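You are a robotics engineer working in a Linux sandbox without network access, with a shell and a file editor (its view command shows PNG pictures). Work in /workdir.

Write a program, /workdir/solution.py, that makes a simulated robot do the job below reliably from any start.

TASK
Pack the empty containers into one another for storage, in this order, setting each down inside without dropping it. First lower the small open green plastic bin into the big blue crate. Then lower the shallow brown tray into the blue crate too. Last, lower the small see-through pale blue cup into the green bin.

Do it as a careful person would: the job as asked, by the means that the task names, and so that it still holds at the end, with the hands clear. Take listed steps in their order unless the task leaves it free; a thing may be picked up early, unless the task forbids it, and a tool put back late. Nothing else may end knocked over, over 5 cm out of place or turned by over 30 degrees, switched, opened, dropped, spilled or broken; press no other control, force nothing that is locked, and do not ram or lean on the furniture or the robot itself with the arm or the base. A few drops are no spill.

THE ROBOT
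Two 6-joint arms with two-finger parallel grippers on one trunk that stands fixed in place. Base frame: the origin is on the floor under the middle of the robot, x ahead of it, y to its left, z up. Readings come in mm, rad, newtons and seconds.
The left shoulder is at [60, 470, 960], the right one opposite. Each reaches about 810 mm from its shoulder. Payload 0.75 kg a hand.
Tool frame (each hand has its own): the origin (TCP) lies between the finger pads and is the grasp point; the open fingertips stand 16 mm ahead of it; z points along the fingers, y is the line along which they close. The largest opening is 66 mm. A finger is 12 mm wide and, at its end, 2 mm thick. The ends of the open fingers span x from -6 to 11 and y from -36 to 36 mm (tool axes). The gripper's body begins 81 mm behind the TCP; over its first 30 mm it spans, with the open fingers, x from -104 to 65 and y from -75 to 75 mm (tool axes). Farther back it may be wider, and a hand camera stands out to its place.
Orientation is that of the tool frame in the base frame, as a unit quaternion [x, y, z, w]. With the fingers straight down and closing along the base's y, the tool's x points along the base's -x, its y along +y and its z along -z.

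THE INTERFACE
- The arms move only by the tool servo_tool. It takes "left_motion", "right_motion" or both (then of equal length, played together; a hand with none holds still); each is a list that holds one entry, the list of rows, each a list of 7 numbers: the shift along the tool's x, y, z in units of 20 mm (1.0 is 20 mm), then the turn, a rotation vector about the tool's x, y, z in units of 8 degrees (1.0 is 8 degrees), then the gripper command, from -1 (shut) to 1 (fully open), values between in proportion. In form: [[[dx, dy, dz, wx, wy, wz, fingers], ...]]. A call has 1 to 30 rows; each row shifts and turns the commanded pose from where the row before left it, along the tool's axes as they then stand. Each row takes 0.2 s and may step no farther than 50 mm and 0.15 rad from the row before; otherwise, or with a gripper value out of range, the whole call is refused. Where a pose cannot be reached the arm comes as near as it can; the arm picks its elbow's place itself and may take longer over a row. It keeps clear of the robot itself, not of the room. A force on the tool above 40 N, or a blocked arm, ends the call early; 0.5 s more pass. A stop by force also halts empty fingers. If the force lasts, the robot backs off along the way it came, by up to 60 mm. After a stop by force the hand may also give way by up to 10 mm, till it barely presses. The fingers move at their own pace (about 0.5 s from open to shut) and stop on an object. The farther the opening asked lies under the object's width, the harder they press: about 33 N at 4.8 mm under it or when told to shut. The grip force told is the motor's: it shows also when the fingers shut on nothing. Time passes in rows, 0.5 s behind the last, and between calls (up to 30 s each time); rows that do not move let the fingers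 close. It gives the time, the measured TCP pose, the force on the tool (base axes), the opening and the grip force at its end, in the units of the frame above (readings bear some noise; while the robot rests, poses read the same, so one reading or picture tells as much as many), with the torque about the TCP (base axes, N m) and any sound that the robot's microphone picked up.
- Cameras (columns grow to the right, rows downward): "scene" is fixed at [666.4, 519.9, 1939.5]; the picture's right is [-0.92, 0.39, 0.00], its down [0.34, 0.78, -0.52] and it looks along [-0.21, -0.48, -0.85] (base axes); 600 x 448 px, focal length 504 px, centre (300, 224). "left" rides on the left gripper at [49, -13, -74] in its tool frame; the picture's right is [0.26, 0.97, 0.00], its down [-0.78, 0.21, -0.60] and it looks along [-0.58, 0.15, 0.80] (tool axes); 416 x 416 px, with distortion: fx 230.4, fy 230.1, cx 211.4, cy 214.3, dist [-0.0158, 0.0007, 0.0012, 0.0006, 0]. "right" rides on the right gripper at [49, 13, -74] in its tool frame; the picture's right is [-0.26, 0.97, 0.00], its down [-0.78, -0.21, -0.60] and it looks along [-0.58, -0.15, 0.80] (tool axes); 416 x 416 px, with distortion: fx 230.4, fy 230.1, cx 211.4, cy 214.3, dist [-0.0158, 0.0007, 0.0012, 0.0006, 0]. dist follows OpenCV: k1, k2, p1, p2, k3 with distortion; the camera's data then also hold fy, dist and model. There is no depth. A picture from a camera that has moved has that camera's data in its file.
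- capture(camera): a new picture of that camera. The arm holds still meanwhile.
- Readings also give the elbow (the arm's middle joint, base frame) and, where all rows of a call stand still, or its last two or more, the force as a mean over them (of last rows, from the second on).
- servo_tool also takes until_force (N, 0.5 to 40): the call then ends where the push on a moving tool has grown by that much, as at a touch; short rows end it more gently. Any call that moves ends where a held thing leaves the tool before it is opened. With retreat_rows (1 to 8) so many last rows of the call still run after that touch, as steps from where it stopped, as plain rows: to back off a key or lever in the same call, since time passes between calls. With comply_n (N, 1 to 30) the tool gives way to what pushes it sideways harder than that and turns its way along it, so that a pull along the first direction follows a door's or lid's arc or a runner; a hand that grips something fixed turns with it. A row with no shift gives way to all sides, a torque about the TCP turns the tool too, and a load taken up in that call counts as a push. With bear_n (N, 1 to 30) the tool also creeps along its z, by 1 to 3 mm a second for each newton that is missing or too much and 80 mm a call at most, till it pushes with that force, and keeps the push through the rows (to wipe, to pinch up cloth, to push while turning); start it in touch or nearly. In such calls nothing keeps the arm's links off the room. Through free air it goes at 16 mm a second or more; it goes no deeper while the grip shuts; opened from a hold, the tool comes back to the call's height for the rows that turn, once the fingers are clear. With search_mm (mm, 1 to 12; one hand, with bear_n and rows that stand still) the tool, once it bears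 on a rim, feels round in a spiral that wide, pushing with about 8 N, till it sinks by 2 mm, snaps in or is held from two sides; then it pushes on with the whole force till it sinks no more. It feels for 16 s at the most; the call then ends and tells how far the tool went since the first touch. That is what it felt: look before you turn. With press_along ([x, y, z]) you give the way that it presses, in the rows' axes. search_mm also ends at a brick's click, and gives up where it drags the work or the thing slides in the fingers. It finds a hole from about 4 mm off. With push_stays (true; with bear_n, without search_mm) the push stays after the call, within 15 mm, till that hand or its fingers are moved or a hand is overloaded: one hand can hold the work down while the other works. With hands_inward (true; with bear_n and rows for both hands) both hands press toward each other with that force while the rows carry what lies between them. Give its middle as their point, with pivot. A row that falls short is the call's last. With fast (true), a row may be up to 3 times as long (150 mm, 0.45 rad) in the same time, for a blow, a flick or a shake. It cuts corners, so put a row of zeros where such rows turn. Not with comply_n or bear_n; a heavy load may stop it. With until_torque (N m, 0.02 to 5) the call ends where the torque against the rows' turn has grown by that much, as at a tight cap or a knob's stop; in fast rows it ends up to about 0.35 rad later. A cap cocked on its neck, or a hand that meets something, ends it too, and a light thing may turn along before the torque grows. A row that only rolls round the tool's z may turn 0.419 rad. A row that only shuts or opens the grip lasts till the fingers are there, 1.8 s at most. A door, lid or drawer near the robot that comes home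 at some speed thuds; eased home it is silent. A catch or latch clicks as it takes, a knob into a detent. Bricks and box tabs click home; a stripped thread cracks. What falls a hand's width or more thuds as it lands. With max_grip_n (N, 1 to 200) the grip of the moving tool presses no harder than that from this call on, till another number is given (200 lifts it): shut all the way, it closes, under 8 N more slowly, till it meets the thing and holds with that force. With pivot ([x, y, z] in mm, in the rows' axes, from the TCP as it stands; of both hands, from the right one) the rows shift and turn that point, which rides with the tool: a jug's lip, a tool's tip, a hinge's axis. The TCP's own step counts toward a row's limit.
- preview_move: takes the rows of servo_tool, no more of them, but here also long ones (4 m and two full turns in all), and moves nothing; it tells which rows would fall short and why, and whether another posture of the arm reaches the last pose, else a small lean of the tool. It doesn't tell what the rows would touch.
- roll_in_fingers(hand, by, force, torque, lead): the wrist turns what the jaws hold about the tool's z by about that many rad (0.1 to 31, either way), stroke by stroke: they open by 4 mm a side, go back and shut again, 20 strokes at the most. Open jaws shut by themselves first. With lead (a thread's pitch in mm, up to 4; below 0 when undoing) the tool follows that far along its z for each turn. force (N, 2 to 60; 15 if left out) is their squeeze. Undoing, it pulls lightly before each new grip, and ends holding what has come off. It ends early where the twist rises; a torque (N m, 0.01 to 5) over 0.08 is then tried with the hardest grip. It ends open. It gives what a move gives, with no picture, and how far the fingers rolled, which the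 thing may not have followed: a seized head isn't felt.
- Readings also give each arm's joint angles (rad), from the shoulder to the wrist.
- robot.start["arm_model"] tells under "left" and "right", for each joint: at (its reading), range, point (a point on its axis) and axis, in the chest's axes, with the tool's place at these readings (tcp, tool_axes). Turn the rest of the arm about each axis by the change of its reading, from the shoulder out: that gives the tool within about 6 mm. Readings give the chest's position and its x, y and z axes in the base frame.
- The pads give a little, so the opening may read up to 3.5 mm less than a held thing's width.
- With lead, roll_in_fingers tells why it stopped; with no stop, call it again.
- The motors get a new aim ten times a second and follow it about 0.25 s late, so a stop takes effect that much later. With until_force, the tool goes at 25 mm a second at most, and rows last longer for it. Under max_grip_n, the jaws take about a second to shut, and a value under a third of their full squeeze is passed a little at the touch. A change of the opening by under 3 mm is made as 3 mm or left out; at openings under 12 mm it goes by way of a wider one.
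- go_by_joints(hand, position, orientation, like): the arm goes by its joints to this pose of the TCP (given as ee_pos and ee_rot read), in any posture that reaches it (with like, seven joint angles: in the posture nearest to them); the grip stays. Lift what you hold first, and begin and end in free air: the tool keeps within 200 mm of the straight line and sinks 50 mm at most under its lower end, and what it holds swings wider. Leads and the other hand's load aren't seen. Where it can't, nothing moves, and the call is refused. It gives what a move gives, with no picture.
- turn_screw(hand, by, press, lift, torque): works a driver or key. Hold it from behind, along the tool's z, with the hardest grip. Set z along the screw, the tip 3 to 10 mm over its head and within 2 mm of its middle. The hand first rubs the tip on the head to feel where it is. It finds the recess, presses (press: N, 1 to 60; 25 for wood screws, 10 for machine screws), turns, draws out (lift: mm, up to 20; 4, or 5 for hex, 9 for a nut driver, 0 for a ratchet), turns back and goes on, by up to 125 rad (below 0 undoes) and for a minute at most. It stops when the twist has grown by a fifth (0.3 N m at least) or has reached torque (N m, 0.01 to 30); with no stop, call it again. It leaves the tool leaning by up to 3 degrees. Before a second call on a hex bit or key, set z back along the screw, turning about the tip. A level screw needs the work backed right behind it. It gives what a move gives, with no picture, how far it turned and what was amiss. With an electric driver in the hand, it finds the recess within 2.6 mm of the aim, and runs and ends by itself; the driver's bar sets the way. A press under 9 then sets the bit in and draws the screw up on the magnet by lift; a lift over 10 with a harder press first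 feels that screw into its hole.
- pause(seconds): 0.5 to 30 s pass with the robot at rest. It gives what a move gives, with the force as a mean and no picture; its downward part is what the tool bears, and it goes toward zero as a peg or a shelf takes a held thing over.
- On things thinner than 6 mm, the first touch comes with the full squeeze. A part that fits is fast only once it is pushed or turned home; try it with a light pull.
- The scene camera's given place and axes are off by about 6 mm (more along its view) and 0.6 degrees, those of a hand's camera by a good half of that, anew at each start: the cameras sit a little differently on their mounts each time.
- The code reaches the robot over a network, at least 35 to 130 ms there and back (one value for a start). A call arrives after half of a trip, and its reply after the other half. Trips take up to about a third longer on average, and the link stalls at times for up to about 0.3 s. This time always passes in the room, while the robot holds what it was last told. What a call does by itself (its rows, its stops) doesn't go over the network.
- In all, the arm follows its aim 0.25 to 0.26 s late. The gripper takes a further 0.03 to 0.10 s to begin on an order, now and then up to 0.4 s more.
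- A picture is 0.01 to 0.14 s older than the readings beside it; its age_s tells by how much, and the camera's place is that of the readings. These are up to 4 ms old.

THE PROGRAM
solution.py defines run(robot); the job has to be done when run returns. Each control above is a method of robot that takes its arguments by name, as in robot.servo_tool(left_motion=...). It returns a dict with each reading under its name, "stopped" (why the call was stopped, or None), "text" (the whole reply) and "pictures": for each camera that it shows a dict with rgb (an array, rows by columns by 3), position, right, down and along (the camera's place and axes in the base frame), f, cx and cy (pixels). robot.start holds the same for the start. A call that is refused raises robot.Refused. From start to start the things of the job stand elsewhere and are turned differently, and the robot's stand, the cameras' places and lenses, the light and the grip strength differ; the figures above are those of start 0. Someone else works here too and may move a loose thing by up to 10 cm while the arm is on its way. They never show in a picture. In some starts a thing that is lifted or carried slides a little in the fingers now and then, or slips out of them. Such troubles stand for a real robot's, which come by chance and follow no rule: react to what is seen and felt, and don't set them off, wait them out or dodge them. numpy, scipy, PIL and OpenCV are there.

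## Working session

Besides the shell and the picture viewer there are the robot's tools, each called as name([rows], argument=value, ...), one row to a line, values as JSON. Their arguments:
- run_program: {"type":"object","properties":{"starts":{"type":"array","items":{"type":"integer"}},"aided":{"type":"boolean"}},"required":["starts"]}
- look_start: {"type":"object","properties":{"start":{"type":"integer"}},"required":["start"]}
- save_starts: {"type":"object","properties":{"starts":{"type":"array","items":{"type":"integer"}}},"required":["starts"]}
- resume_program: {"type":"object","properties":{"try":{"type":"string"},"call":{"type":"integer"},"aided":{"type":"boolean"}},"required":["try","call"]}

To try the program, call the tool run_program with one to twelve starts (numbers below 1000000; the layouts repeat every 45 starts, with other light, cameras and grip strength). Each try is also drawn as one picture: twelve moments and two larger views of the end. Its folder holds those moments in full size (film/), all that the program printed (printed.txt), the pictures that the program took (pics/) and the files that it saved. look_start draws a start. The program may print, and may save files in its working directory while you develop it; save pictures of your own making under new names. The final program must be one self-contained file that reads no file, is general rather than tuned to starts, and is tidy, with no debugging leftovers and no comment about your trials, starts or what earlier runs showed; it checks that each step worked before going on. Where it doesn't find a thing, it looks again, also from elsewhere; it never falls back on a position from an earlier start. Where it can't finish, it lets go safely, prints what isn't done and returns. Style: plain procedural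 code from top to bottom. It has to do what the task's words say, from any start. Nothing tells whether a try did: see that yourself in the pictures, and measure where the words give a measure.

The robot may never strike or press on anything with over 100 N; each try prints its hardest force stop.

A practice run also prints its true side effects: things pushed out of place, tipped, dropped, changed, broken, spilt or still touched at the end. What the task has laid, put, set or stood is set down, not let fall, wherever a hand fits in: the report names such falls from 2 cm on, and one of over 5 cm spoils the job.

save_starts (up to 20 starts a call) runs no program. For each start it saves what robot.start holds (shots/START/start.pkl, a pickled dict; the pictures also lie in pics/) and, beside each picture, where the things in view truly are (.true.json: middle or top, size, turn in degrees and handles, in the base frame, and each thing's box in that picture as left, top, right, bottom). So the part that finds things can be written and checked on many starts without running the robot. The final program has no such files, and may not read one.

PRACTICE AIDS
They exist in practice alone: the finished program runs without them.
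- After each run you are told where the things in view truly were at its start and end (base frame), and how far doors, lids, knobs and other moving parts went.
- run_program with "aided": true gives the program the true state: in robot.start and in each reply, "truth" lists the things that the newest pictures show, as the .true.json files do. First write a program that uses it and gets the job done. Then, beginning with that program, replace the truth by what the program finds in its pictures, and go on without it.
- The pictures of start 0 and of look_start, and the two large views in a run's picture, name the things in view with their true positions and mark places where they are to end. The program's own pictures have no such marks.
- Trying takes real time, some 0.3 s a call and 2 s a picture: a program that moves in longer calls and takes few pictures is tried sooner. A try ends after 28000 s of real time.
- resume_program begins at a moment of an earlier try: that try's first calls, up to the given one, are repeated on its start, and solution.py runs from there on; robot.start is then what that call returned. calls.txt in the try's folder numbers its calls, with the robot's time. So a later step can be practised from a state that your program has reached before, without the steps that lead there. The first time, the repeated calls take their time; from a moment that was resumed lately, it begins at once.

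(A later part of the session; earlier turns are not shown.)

View /workdir/dev/m0.png

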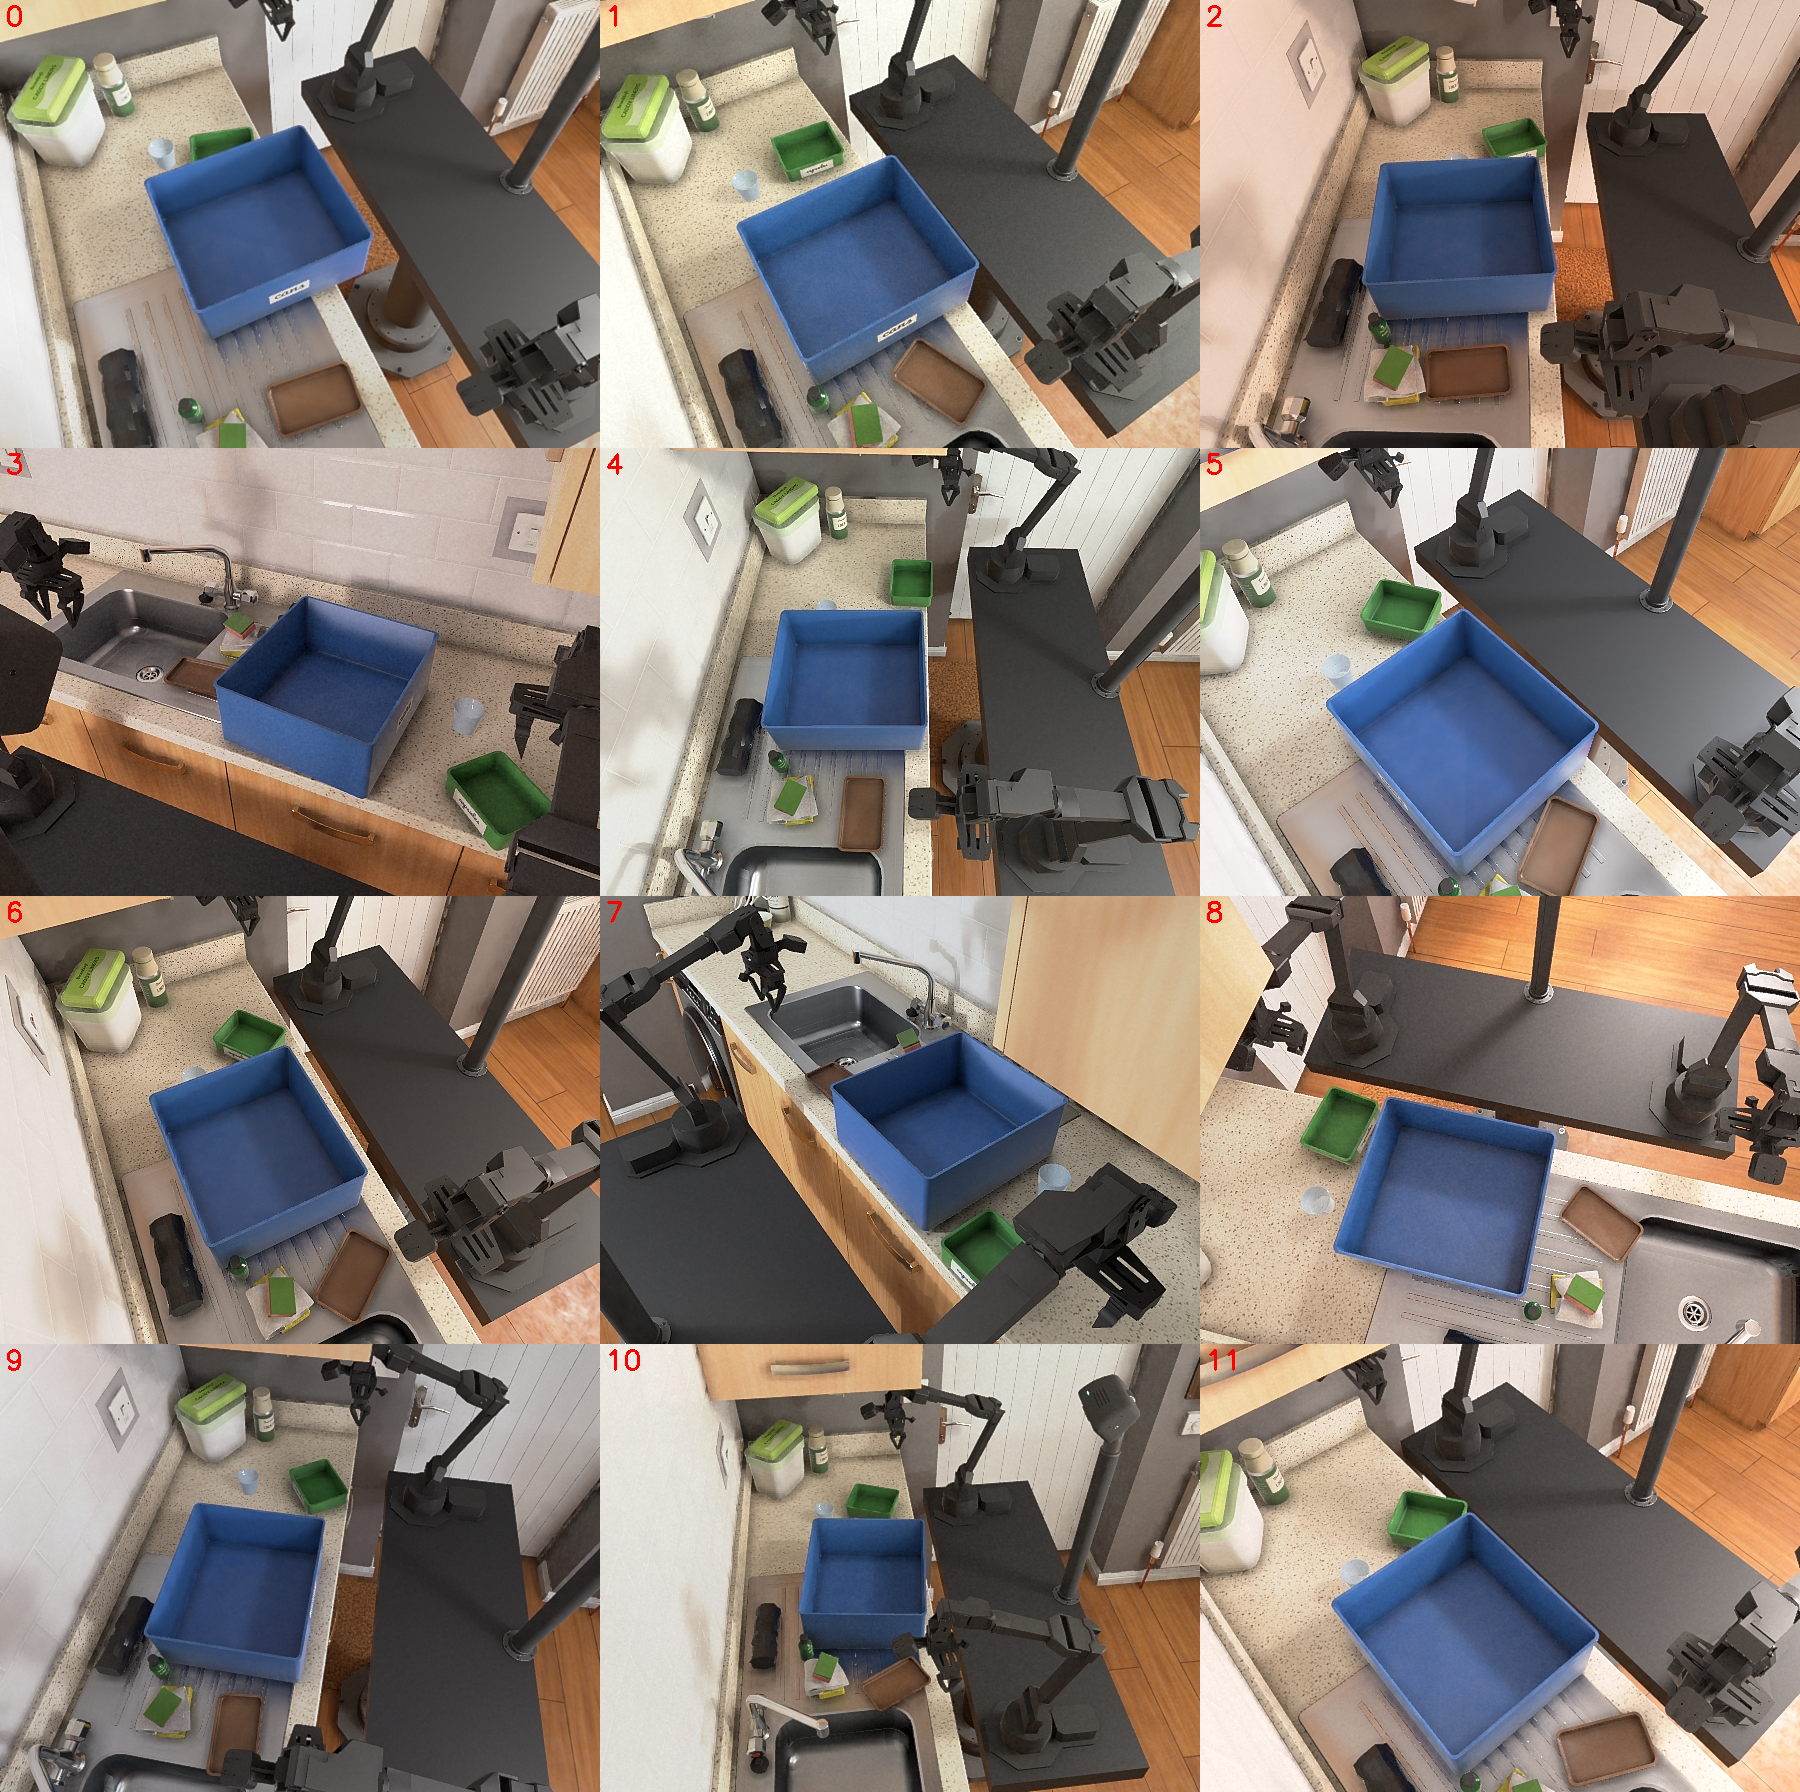

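View /workdir/dev/m1.png

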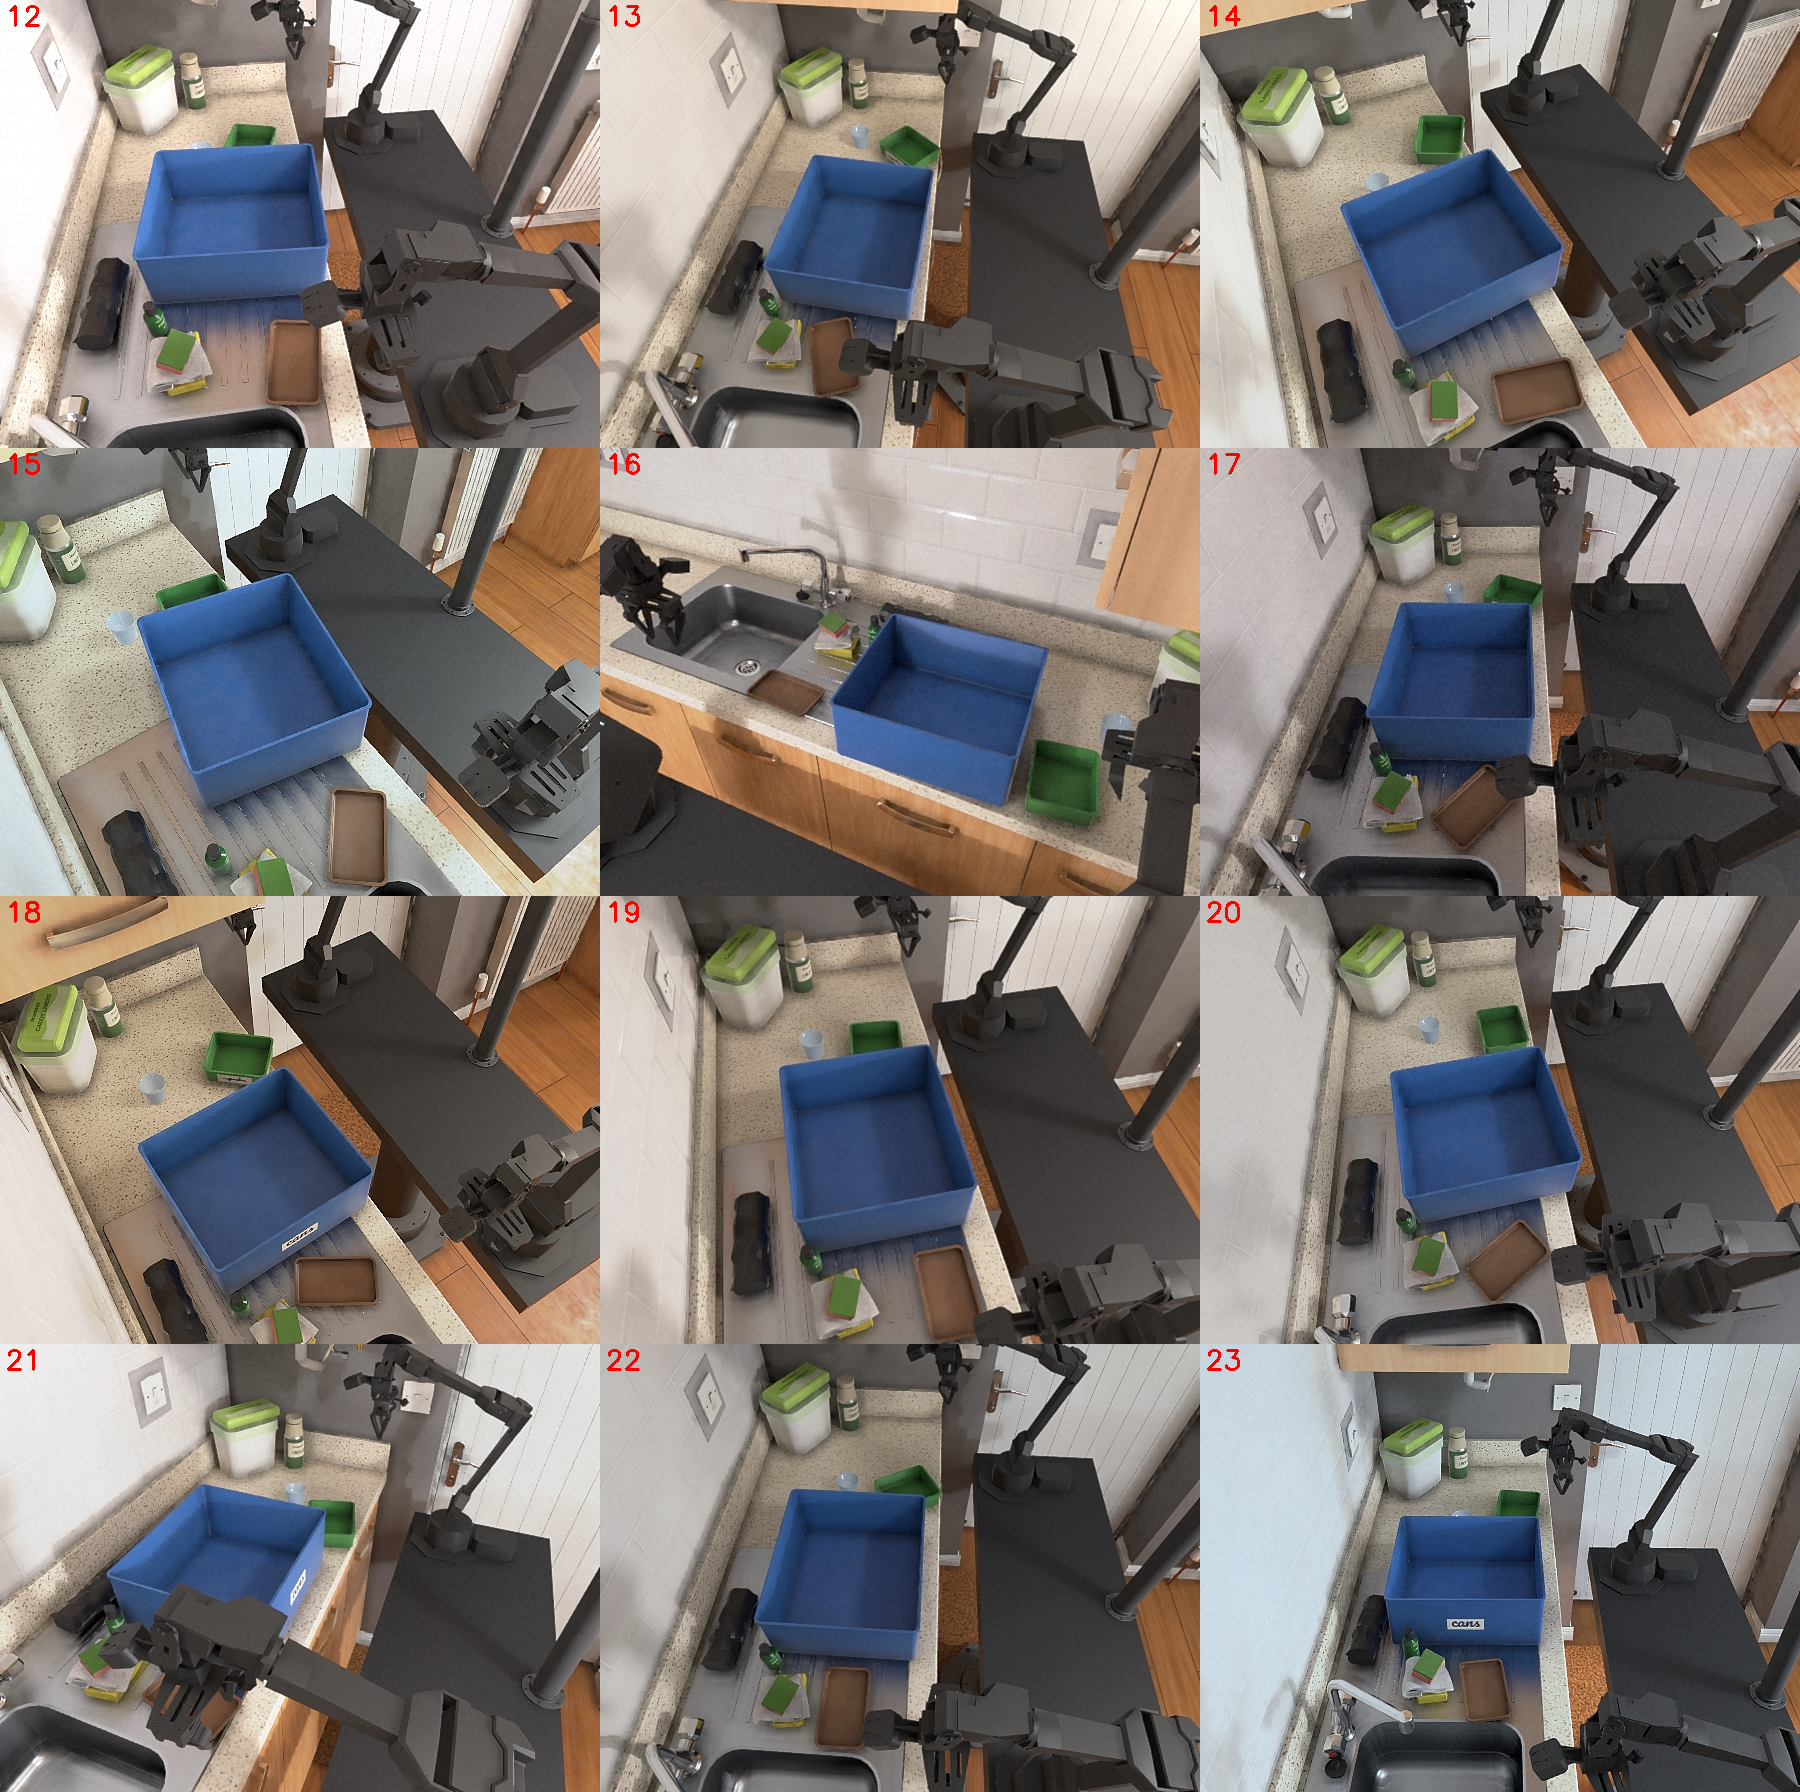

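View /workdir/dev/m2.png

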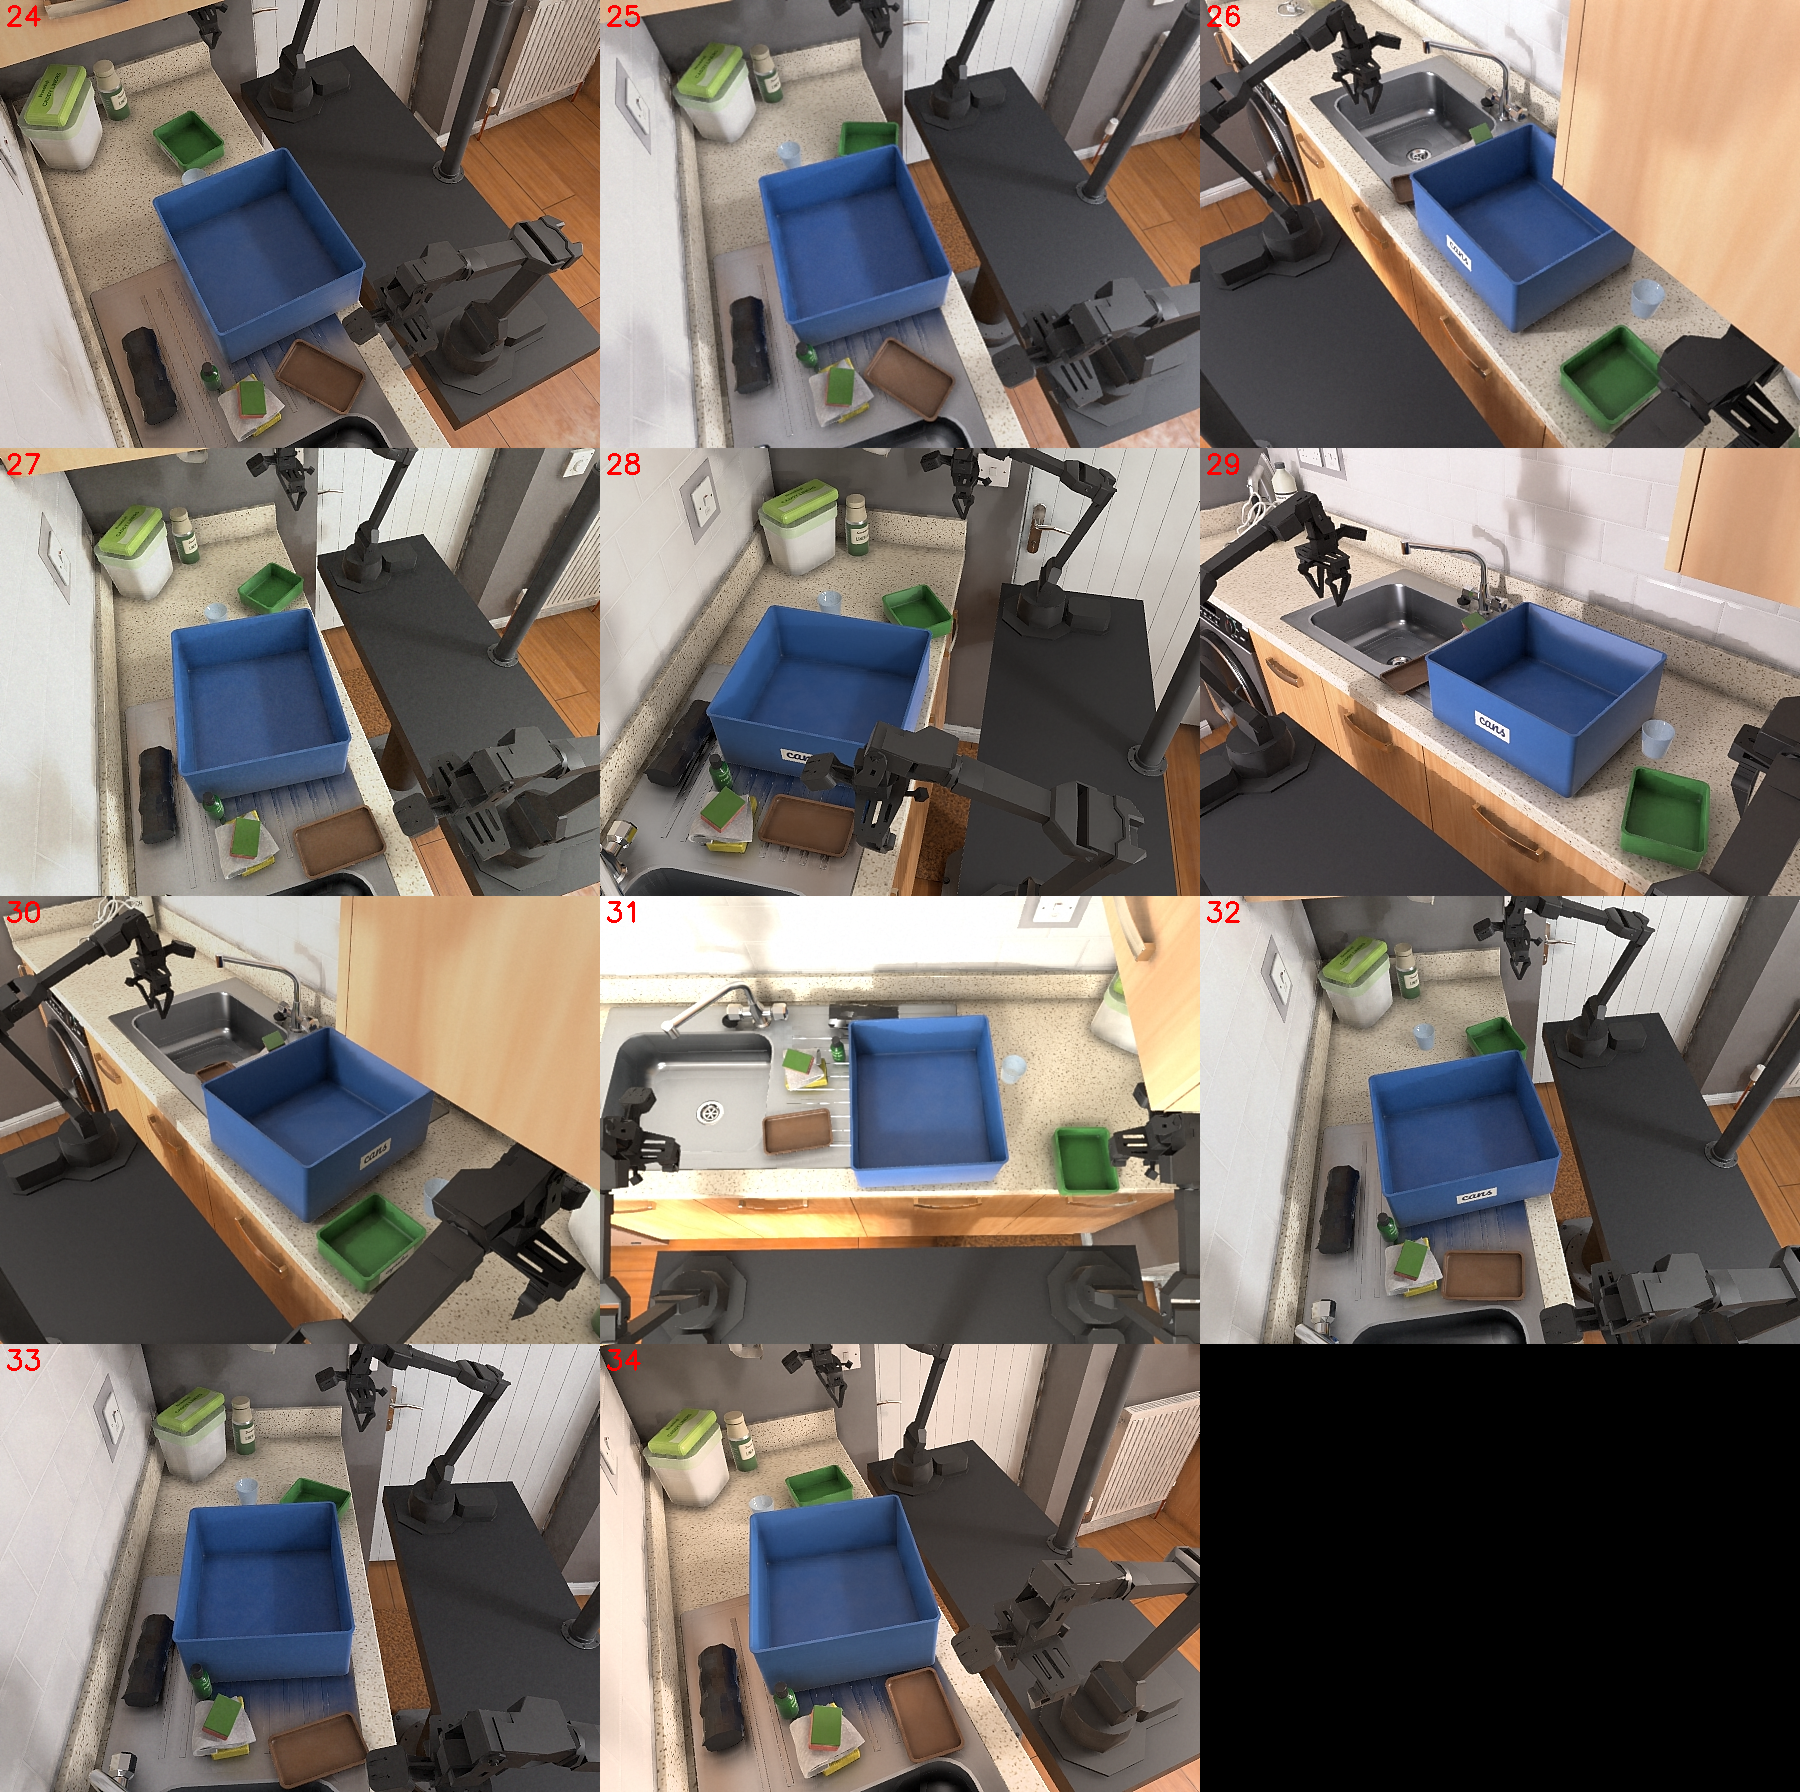

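```bash
cd /workdir; cat > solution.py <<'E'
import numpy as np, pickle, time, os, sys
from scipy.spatial.transform import Rotation as Rot

def pose(r, s):
    return np.array(r[s+'_ee_pos'],float), Rot.from_quat(r[s+'_ee_rot']).as_matrix()
def rows_to(p,R,p1,R1,g,step=35,ang=0.12):
    rv=Rot.from_matrix(R.T@R1).as_rotvec()
    n=int(max(1,np.ceil(np.linalg.norm(p1-p)/step),np.ceil(np.linalg.norm(rv)/ang)))
    rows=[]
    for i in range(n):
        Ri=R@Rot.from_rotvec(rv*i/n).as_matrix()
        rows.append(list(Ri.T@(p1-p)/n/20)+list(np.degrees(rv/n)/8)+[g])
    return [[float(x) for x in r] for r in rows]
def ori(az,tilt,roll=0):
    D=np.diag([-1.,1,-1])
    return Rot.from_euler('z',az,degrees=True).as_matrix()@Rot.from_euler('y',-tilt,degrees=True).as_matrix()@D@Rot.from_euler('z',roll,degrees=True).as_matrix()
def run(robot):
    log=[]
    print(os.getcwd(), os.path.exists('/workdir/dev'), sys.version, os.cpu_count())
    r=robot.start
    s='right'
    p,R=pose(r,s)
    for k in range(3):
        t=time.time()
        r=robot.servo_tool(right_motion=[[[0,0,0,0,0,0,1]]])
        print(time.time()-t, r['time'], r['right_ee_pos'], list(r['pictures'].keys()))
    print(r['text']); print(r.keys())
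    for (p1,R1) in [((330,-400,1180),ori(10,0)),((380,-330,1150),ori(25,0)),((380,-330,1150),ori(25,0)),((380,-330,1060),ori(25,0)),((380,-330,1150),ori(25,0)),((400,-200,1200),ori(40,20)),((430,-100,1200),ori(45,35)),((330,-400,1180),ori(10,0))]:
        p1=np.array(p1,float)
        t=time.time()
        r=robot.servo_tool(right_motion=[rows_to(p,R,p1,R1,1)])
        p,R=p1,R1
        pm,Rm=pose(r,s)
        print(round(time.time()-t,2),r['time'],p1,(pm-p1).round(1),np.degrees(Rot.from_matrix(Rm@R1.T).as_rotvec()).round(2),r['right_force'],r['stopped'],list(r['pictures'].keys()))
        log.append(r)
        t=time.time()
        r=robot.capture(camera='right')
        pm,Rm=pose(r,s) if 'right_ee_pos' in r else (pm,Rm)
        print('   cap',round(time.time()-t,2),r.get('time'),(pm-p1).round(1),list(r['pictures'].keys()))
        log.append(r)
    print(r['text'])
    print(r.get('truth'))
    r=robot.preview_move(right_motion=[[[-20,20,0,0,0,0,1]]])
    print(r['text'])
    pickle.dump(log,open('log.pkl','wb'))
E
```

```text
(no output)
```

run_program(starts=[2], aided=true)

```text
start 2: the program ran to its end; ended at 14 s after 20 calls; force stops 0; side effects: none; picture: runs/003_start2/film.png
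truly, at the start (base frame, mm): capsule box middle [447.0, -314.0, 935.0], turned -158.0 degrees; can box middle [568.0, 82.0, 994.0], turned 5.0 degrees; finds tray middle [540.0, 380.0, 921.0], turned 6.0 degrees; dosing cup middle [606.0, -196.0, 939.0], turned -124.0 degrees; freshener button middle [668.0, -572.0, 1079.0], slid to -0.0 (shut 0.0, open 4.0); air freshener middle [668.0, -572.0, 989.0], turned -125.0 degrees; scouring sponge middle [678.0, 399.0, 987.0]; sponge middle [675.0, 390.0, 928.0]; dish cloth middle [691.0, 399.0, 953.0], its own corners [[690.0, 447.0, 946.0], [684.0, 441.0, 947.0], [619.0, 426.0, 941.0], [635.0, 431.0, 950.0]], 38% lying open
truly, at the end (base frame, mm): capsule box middle [447.0, -314.0, 935.0], turned -158.0 degrees; can box middle [568.0, 82.0, 994.0], turned 5.0 degrees; finds tray middle [540.0, 380.0, 921.0], turned 6.0 degrees; dosing cup middle [606.0, -196.0, 939.0], turned -124.0 degrees; freshener button middle [668.0, -572.0, 1079.0], slid to -0.0 (shut 0.0, open 4.0); scouring sponge middle [678.0, 399.0, 987.0]; air freshener middle [668.0, -572.0, 989.0], turned -125.0 degrees; sponge middle [675.0, 390.0, 928.0]; dish cloth middle [691.0, 399.0, 953.0], its own corners [[690.0, 447.0, 946.0], [684.0, 441.0, 947.0], [619.0, 426.0, 941.0], [635.0, 431.0, 950.0]], 38% lying open
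truly, parts that move: freshener button slides from 0 (shut) to 4 (open) mm: -0 at the start, -0 to -0 on the way, -0 at the end
 [-11.5, -5.9, -9.6] None []
   cap 0.67 None [-2.6 -2.1 -0.2] ['right']
1.01 6.8 [ 380. -330. 1060.] [ 2.5  0.  -5.2] [-0.61  1.16 -0.51] [16.6, 5.5, 7.1] None []
   cap 0.58 None [ 2.5  0.  -5.2] ['right']
0.77 8.1 [ 380. -330. 1150.] [-0.9 -1.  -1.3] [-0.11 -0.02 -0.29] [-13.6, -7.8, -11.4] None []
   cap 0.56 None [-0.9 -1.  -1.3] ['right']
1.02 9.7 [ 400. -200. 1200.] [-1.6 -3.2 -2.5] [-0.59  0.34 -0.45] [-13.7, -10.2, -14.6] None []
   cap 0.59 None [-1.6 -3.2 -2.5] ['right']
0.83 11.0 [ 430. -100. 1200.] [-1.8 -2.9 -4.1] [-1.26  0.63 -0.16] [-14.0, -15.4, -15.5] None []
   cap 0.8 None [-1.8 -2.9 -4.1] ['right']
1.87 13.6 [ 330. -400. 1180.] [ 5.2  4.5 -2.5] [-0.02  0.23  0.1 ] [14.0, 3.9, 10.7] None []
   cap 0.68 None [ 5.2  4.5 -2.5] ['right']
taken
[{'name': 'capsule box', 'centre': [447.0, -314.0, 935.0], 'size': [160.0, 130.0, 50.0], 'yaw': -158.0, 'tilt': 0, 'foot_top_z': [910.0, 960.0]}, {'name': 'can box', 'centre': [568.0, 82.0, 994.0], 'size': [380.0, 340.0, 160.0], 'yaw': 5.0, 'tilt': 0, 'foot_top_z': [914.0, 1074.0]}, {'name': 'finds tray', 'centre': [540.0, 380.0, 921.0], 'size': [170.0, 100.0, 14.0], 'yaw': 6.0, 'tilt': 0, 'foot_top_z': [914.0, 928.0]}, {'name': 'dosing cup', 'centre': [606.0, -196.0, 939.0], 'size': [66.0, 66.0, 58.0], 'yaw': -124.0, 'tilt': 0, 'foot_top_z': [910.0, 968.0]}, {'name': 'freshener button', 'centre': [668.0, -572.0, 1079.0], 'handles': [[668.0, -572.0, 1086.0]], 'moves': 'slides', 'axis': [0.0, 0.0, -1.0], 'now': -0.0, 'shut_open': [0.0, 4.0]}, {'name': 'scouring sponge', 'centre': [678.0, 399.0, 987.0], 'corners': [[713.0, 421.0, 983.0], [664.0, 439.0, 993.0], [642.0, 377.0, 992.0], [691.0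, 360.0, 982.0]], 'top_z': 1008.0}, {'name': 'air freshener', 'centre': [668.0, -572.0, 989.0], 'size': [66.0, 66.0, 158.0], 'yaw': -125.0, 'tilt': 0, 'foot_top_z': [910.0, 1068.0]}, {'name': 'sponge', 'centre': [675.0, 390.0, 928.0], 'corners': [[716.0, 342.0, 929.0], [701.0, 448.0, 929.0], [634.0, 438.0, 927.0], [649.0, 332.0, 927.0]], 'top_z': 941.0}, {'name': 'dish cloth', 'centre': [691.0, 399.0, 953.0], 'corners': [[734.0, 352.0, 947.0], [729.0, 450.0, 940.0], [619.0, 426.0, 941.0], [659.0, 338.0, 951.0]], 'top_z': 981.0, 'own_corners': [[690.0, 447.0, 946.0], [684.0, 441.0, 947.0], [619.0, 426.0, 941.0], [635.0, 431.0, 950.0]], 'lies_open': 0.38}]
right hand would fall short: row 1 (row 1: joint 5 at its end (1 is at the shoulder); short by 390.0 mm and 0.0 rad; no clear posture reaches the last pose from here)
```

```bash
cd /workdir; ls runs runs/003_start2 runs/003_start2/*/; head -c 2300 runs/003_start2/printed.txt; head -c 600 runs/003_start2/calls.txt; python3 -c "
import cv2,glob,numpy as np
f=sorted(glob.glob('runs/003_start2/pics/*right.png'))
print(f)
ims=[cv2.imread(x) for x in f][-8:]
cv2.imwrite('dev/v.png',np.vstack([np.hstack(ims[:4]),np.hstack(ims[4:])]))"
```

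```text
runs:
003_start2

runs/003_start2:
calls.txt
film
film.png
log.pkl
pics
printed.txt
solution.py

runs/003_start2/film/:
00_0s.png
01_0s.png
02_6s.png
03_6s.png
04_6s.png
05_6s.png
06_11s.png
07_11s.png
08_11s.png
09_11s.png
10_14s.png
11_14s.png

runs/003_start2/pics/:
000_left.json
000_left.png
000_right.json
000_right.png
000_scene.json
000_scene.png
005_right.json
005_right.png
007_right.json
007_right.png
010_right.json
010_right.png
012_right.json
012_right.png
014_right.json
014_right.png
016_right.json
016_right.png
019_right.json
019_right.png
021_right.json
021_right.png
/workdir/runs/003_start2 True 3.13.15 (main, Aug  5 2026, 12:25:43) [GCC 15.3.0] 2
0.5522041320800781 0.8 [300.5, -470.2, 1158.2] []
0.45615315437316895 1.5 [300.5, -470.3, 1158.2] []
0.5317285060882568 2.3 [300.4, -470.3, 1158.2] []
time: 2.3
left_ee_pos: [300.3, 470.0, 1157.8]
left_ee_rot: [-0.002, 1.0, 0.0, -0.004]
left_force: [-0.6, 0.1, -2.0]
left_mean force: [-0.8, -0.16, -1.03]
left_wrist_torque: [-0.04, -0.22, 0.01]
left_finger_gap: 66.1
left_gripper_force: 0.1
left_joint angles: [-0.002, -0.335, 0.0, 1.585, 0.0, 1.902, 0.002]
left_elbow: [17.9, 469.9, 1263.1]
right_ee_pos: [300.4, -470.3, 1158.2]
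right_ee_rot: [-0.002, 1.0, -0.001, -0.003]
right_force: [-0.8, -0.4, -2.0]
right_mean force: [-0.54, 0.54, -1.64]
right_wrist_torque: [-0.01, -0.2, -0.01]
right_finger_gap: 66.1
right_gripper_force: 0.0
right_joint angles: [0.002, -0.335, 0.0, 1.585, -0.002, 1.901, -0.003]
right_elbow: [17.0, -470.2, 1263.0]
right joints allow a turn about the tool's z of: [2.967, -2.967]
chest position: [-0.1, 0.1, 960.2]
chest axes: [[1.0, 0.0, 0.0], [0.0, 1.0, 0.0], [0.0, 0.0, 1.0]]
dict_keys(['stopped', 'text', 'time', 'left_ee_pos', 'left_ee_rot', 'left_force', 'left_mean force', 'left_wrist_torque', 'left_finger_gap', 'left_gripper_force', 'left_joint angles', 'left_elbow', 'right_ee_pos', 'right_ee_rot', 'right_force', 'right_mean force', 'right_wrist_torque', 'right_finger_gap', 'right_gripper_force', 'right_joint angles', 'right_elbow', "right joints allow a turn about the tool's z of", 'chest position', 'chest axes', 'truth', 'pictures'])
0.89 3.5 [ 330. -400. 1180.] [-2.4 -2.2 -0.4] [-0.12  0.1  -0.13] [-10.7, -4.1, -13.9] None []
   cap 0.66 None [-2.4 -2.2 -0.4] ['right']
0.97 4.7 [ 380. -330. 1150.] [-3.3 -3.2 -0.2] [-0.32  0.4  -0.76] [-13.1, -5.5, -11.7] None []
   cap 0.63 None [-3.3 -3.2 -0.2] ['right']
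0.47 5.6 [ 380. -330. 1150.] [-2.6 -2.1 -0.2] [-0.27  0.17 -0.51] [-11.5, -5.9, -9.6] None []
   cap 0.67 None [-2.6 -2.1 -0.2] ['right']
1.01 6.8 [ 380. -330. 1060.] [ 2.5  0.  -5.2] [-0.61  1.16 -0.51] [16.6, 5.5, 7.1] None []
   cap 0.58 None [ 2.5  0.  -5.2] ['right']
0.77 8.1 [ 380. -330. 1150.] [-0.9 -1.  -1.3] [-0.11 -0.02 -0.29] [-13.6, -7.8, -11.4] None []
   cap 0.56 None [-0.9 -1.  -1.3] ['right']
1.02 9.7 [ 400. -200. 1200.] [-1.6 -3.2 -2.5] [-0.1 0.8 s servo_tool
2 1.5 s servo_tool
3 2.3 s servo_tool
4 3.5 s servo_tool
5 3.5 s capture
6 4.7 s servo_tool
7 4.8 s capture
8 5.6 s servo_tool
9 5.7 s capture
10 6.8 s servo_tool
11 6.9 s capture
12 8.1 s servo_tool
13 8.2 s capture
14 9.7 s servo_tool
15 9.8 s capture
16 11.0 s servo_tool
17 11.1 s capture
18 13.6 s servo_tool
19 13.7 s capture
20 13.8 s preview_move
['runs/003_start2/pics/000_right.png', 'runs/003_start2/pics/005_right.png', 'runs/003_start2/pics/007_right.png', 'runs/003_start2/pics/010_right.png', 'runs/003_start2/pics/012_right.png', 'runs/003_start2/pics/014_right.png', 'runs/003_start2/pics/016_right.png', 'runs/003_start2/pics/019_right.png', 'runs/003_start2/pics/021_right.png']
```

View /workdir/dev/v.png

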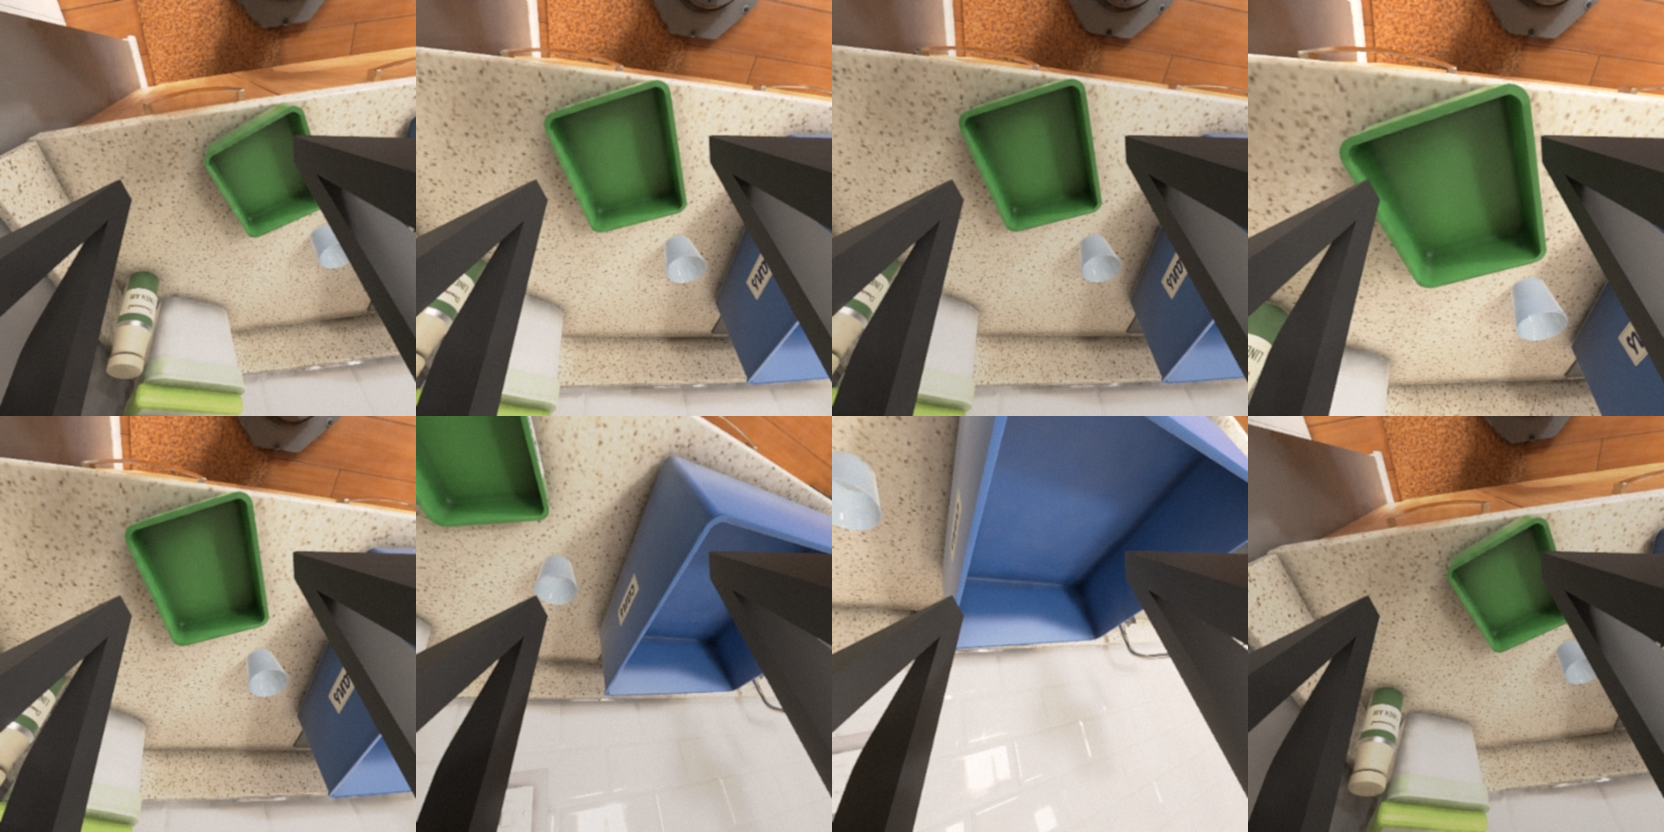

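View /workdir/runs/003_start2/film.png

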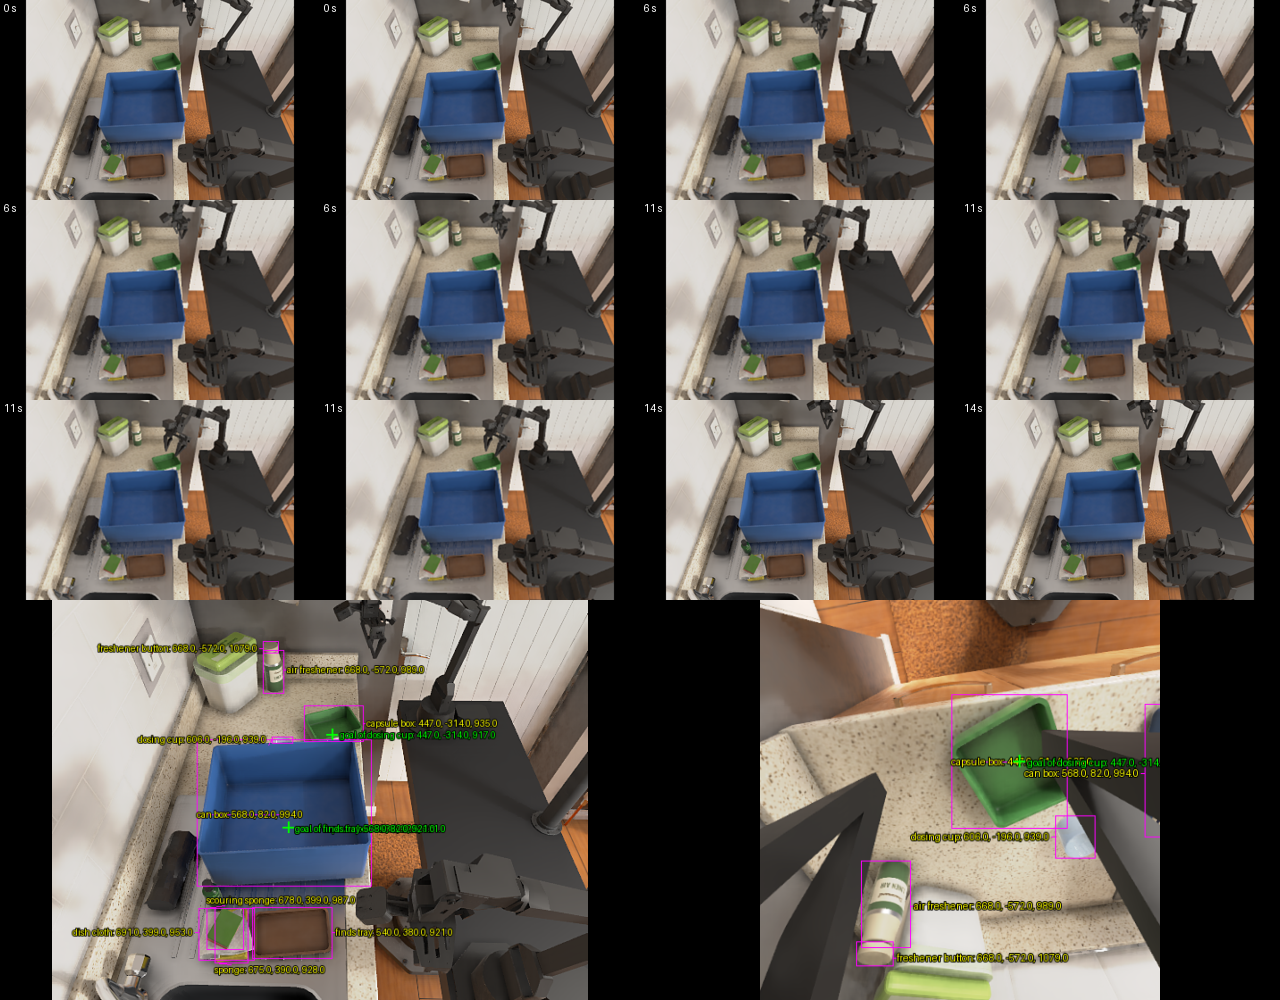

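```bash
cd /workdir; cat > dev/xp.py <<'E'
import numpy as np, pickle, time, os, sys
from scipy.spatial.transform import Rotation as Rot
def pose(r, s):
    return np.array(r[s+'_ee_pos'],float), Rot.from_quat(r[s+'_ee_rot']).as_matrix()
def rows_to(p,R,p1,R1,g,step=35,ang=0.12):
    rv=Rot.from_matrix(R.T@R1).as_rotvec()
    n=int(max(1,np.ceil(np.linalg.norm(p1-p)/step),np.ceil(np.linalg.norm(rv)/ang)))
    rows=[]
    for i in range(n):
        Ri=R@Rot.from_rotvec(rv*i/n).as_matrix()
        rows.append(list(Ri.T@(p1-p)/n/20)+list(np.degrees(rv/n)/8)+[g])
    return [[float(x) for x in r] for r in rows]
def ori(az,tilt,roll=0):
    D=np.diag([-1.,1,-1])
    return Rot.from_euler('z',az,degrees=True).as_matrix()@Rot.from_euler('y',-tilt,degrees=True).as_matrix()@D@Rot.from_euler('z',roll,degrees=True).as_matrix()
class X:
    def __init__(s,robot):
        s.robot=robot; s.r=robot.start; s.cmd={h:pose(s.r,h) for h in('left','right')}; s.log=[]
    def go(s,h,p,R,g=1,settle=2,**kw):
        p=np.array(p,float)
        rows=rows_to(*s.cmd[h],p,R,g)+[[0,0,0,0,0,0,g]]*settle
        for i in range(0,len(rows),30):
            s.r=s.robot.servo_tool(**{h+'_motion':[rows[i:i+30]]},**kw)
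        s.cmd[h]=(p,R)
        pm,Rm=pose(s.r,h)
        print(h,s.r['time'],p,(pm-p).round(1),np.degrees(Rot.from_matrix(Rm@R.T).as_rotvec()).round(2),s.r[h+'_force'],s.r[h+'_finger_gap'],s.r['stopped'])
        return s.r
    def cap(s,c):
        r=s.robot.capture(camera=c); s.log.append((c,dict(s.r),r)); return r
    def save(s): pickle.dump((s.robot.start,s.log),open('log.pkl','wb'))
E
cat > solution.py <<'E'
import sys; sys.path.insert(0,'/workdir/dev')
from xp import *
def run(robot):
    x=X(robot)
    x.go('left',(400,420,1350),ori(-10,45))
    for roll,g in [(0,1),(0,-0.8),(45,-0.8),(90,-0.8),(90,1),(150,1),(150,-0.8),(-90,-0.8)]:
        x.go('left',(680,180,1400),ori(-25,90,roll),g,settle=4)
        x.cap('scene')
    x.save()
E
```

```text
(no output)
```

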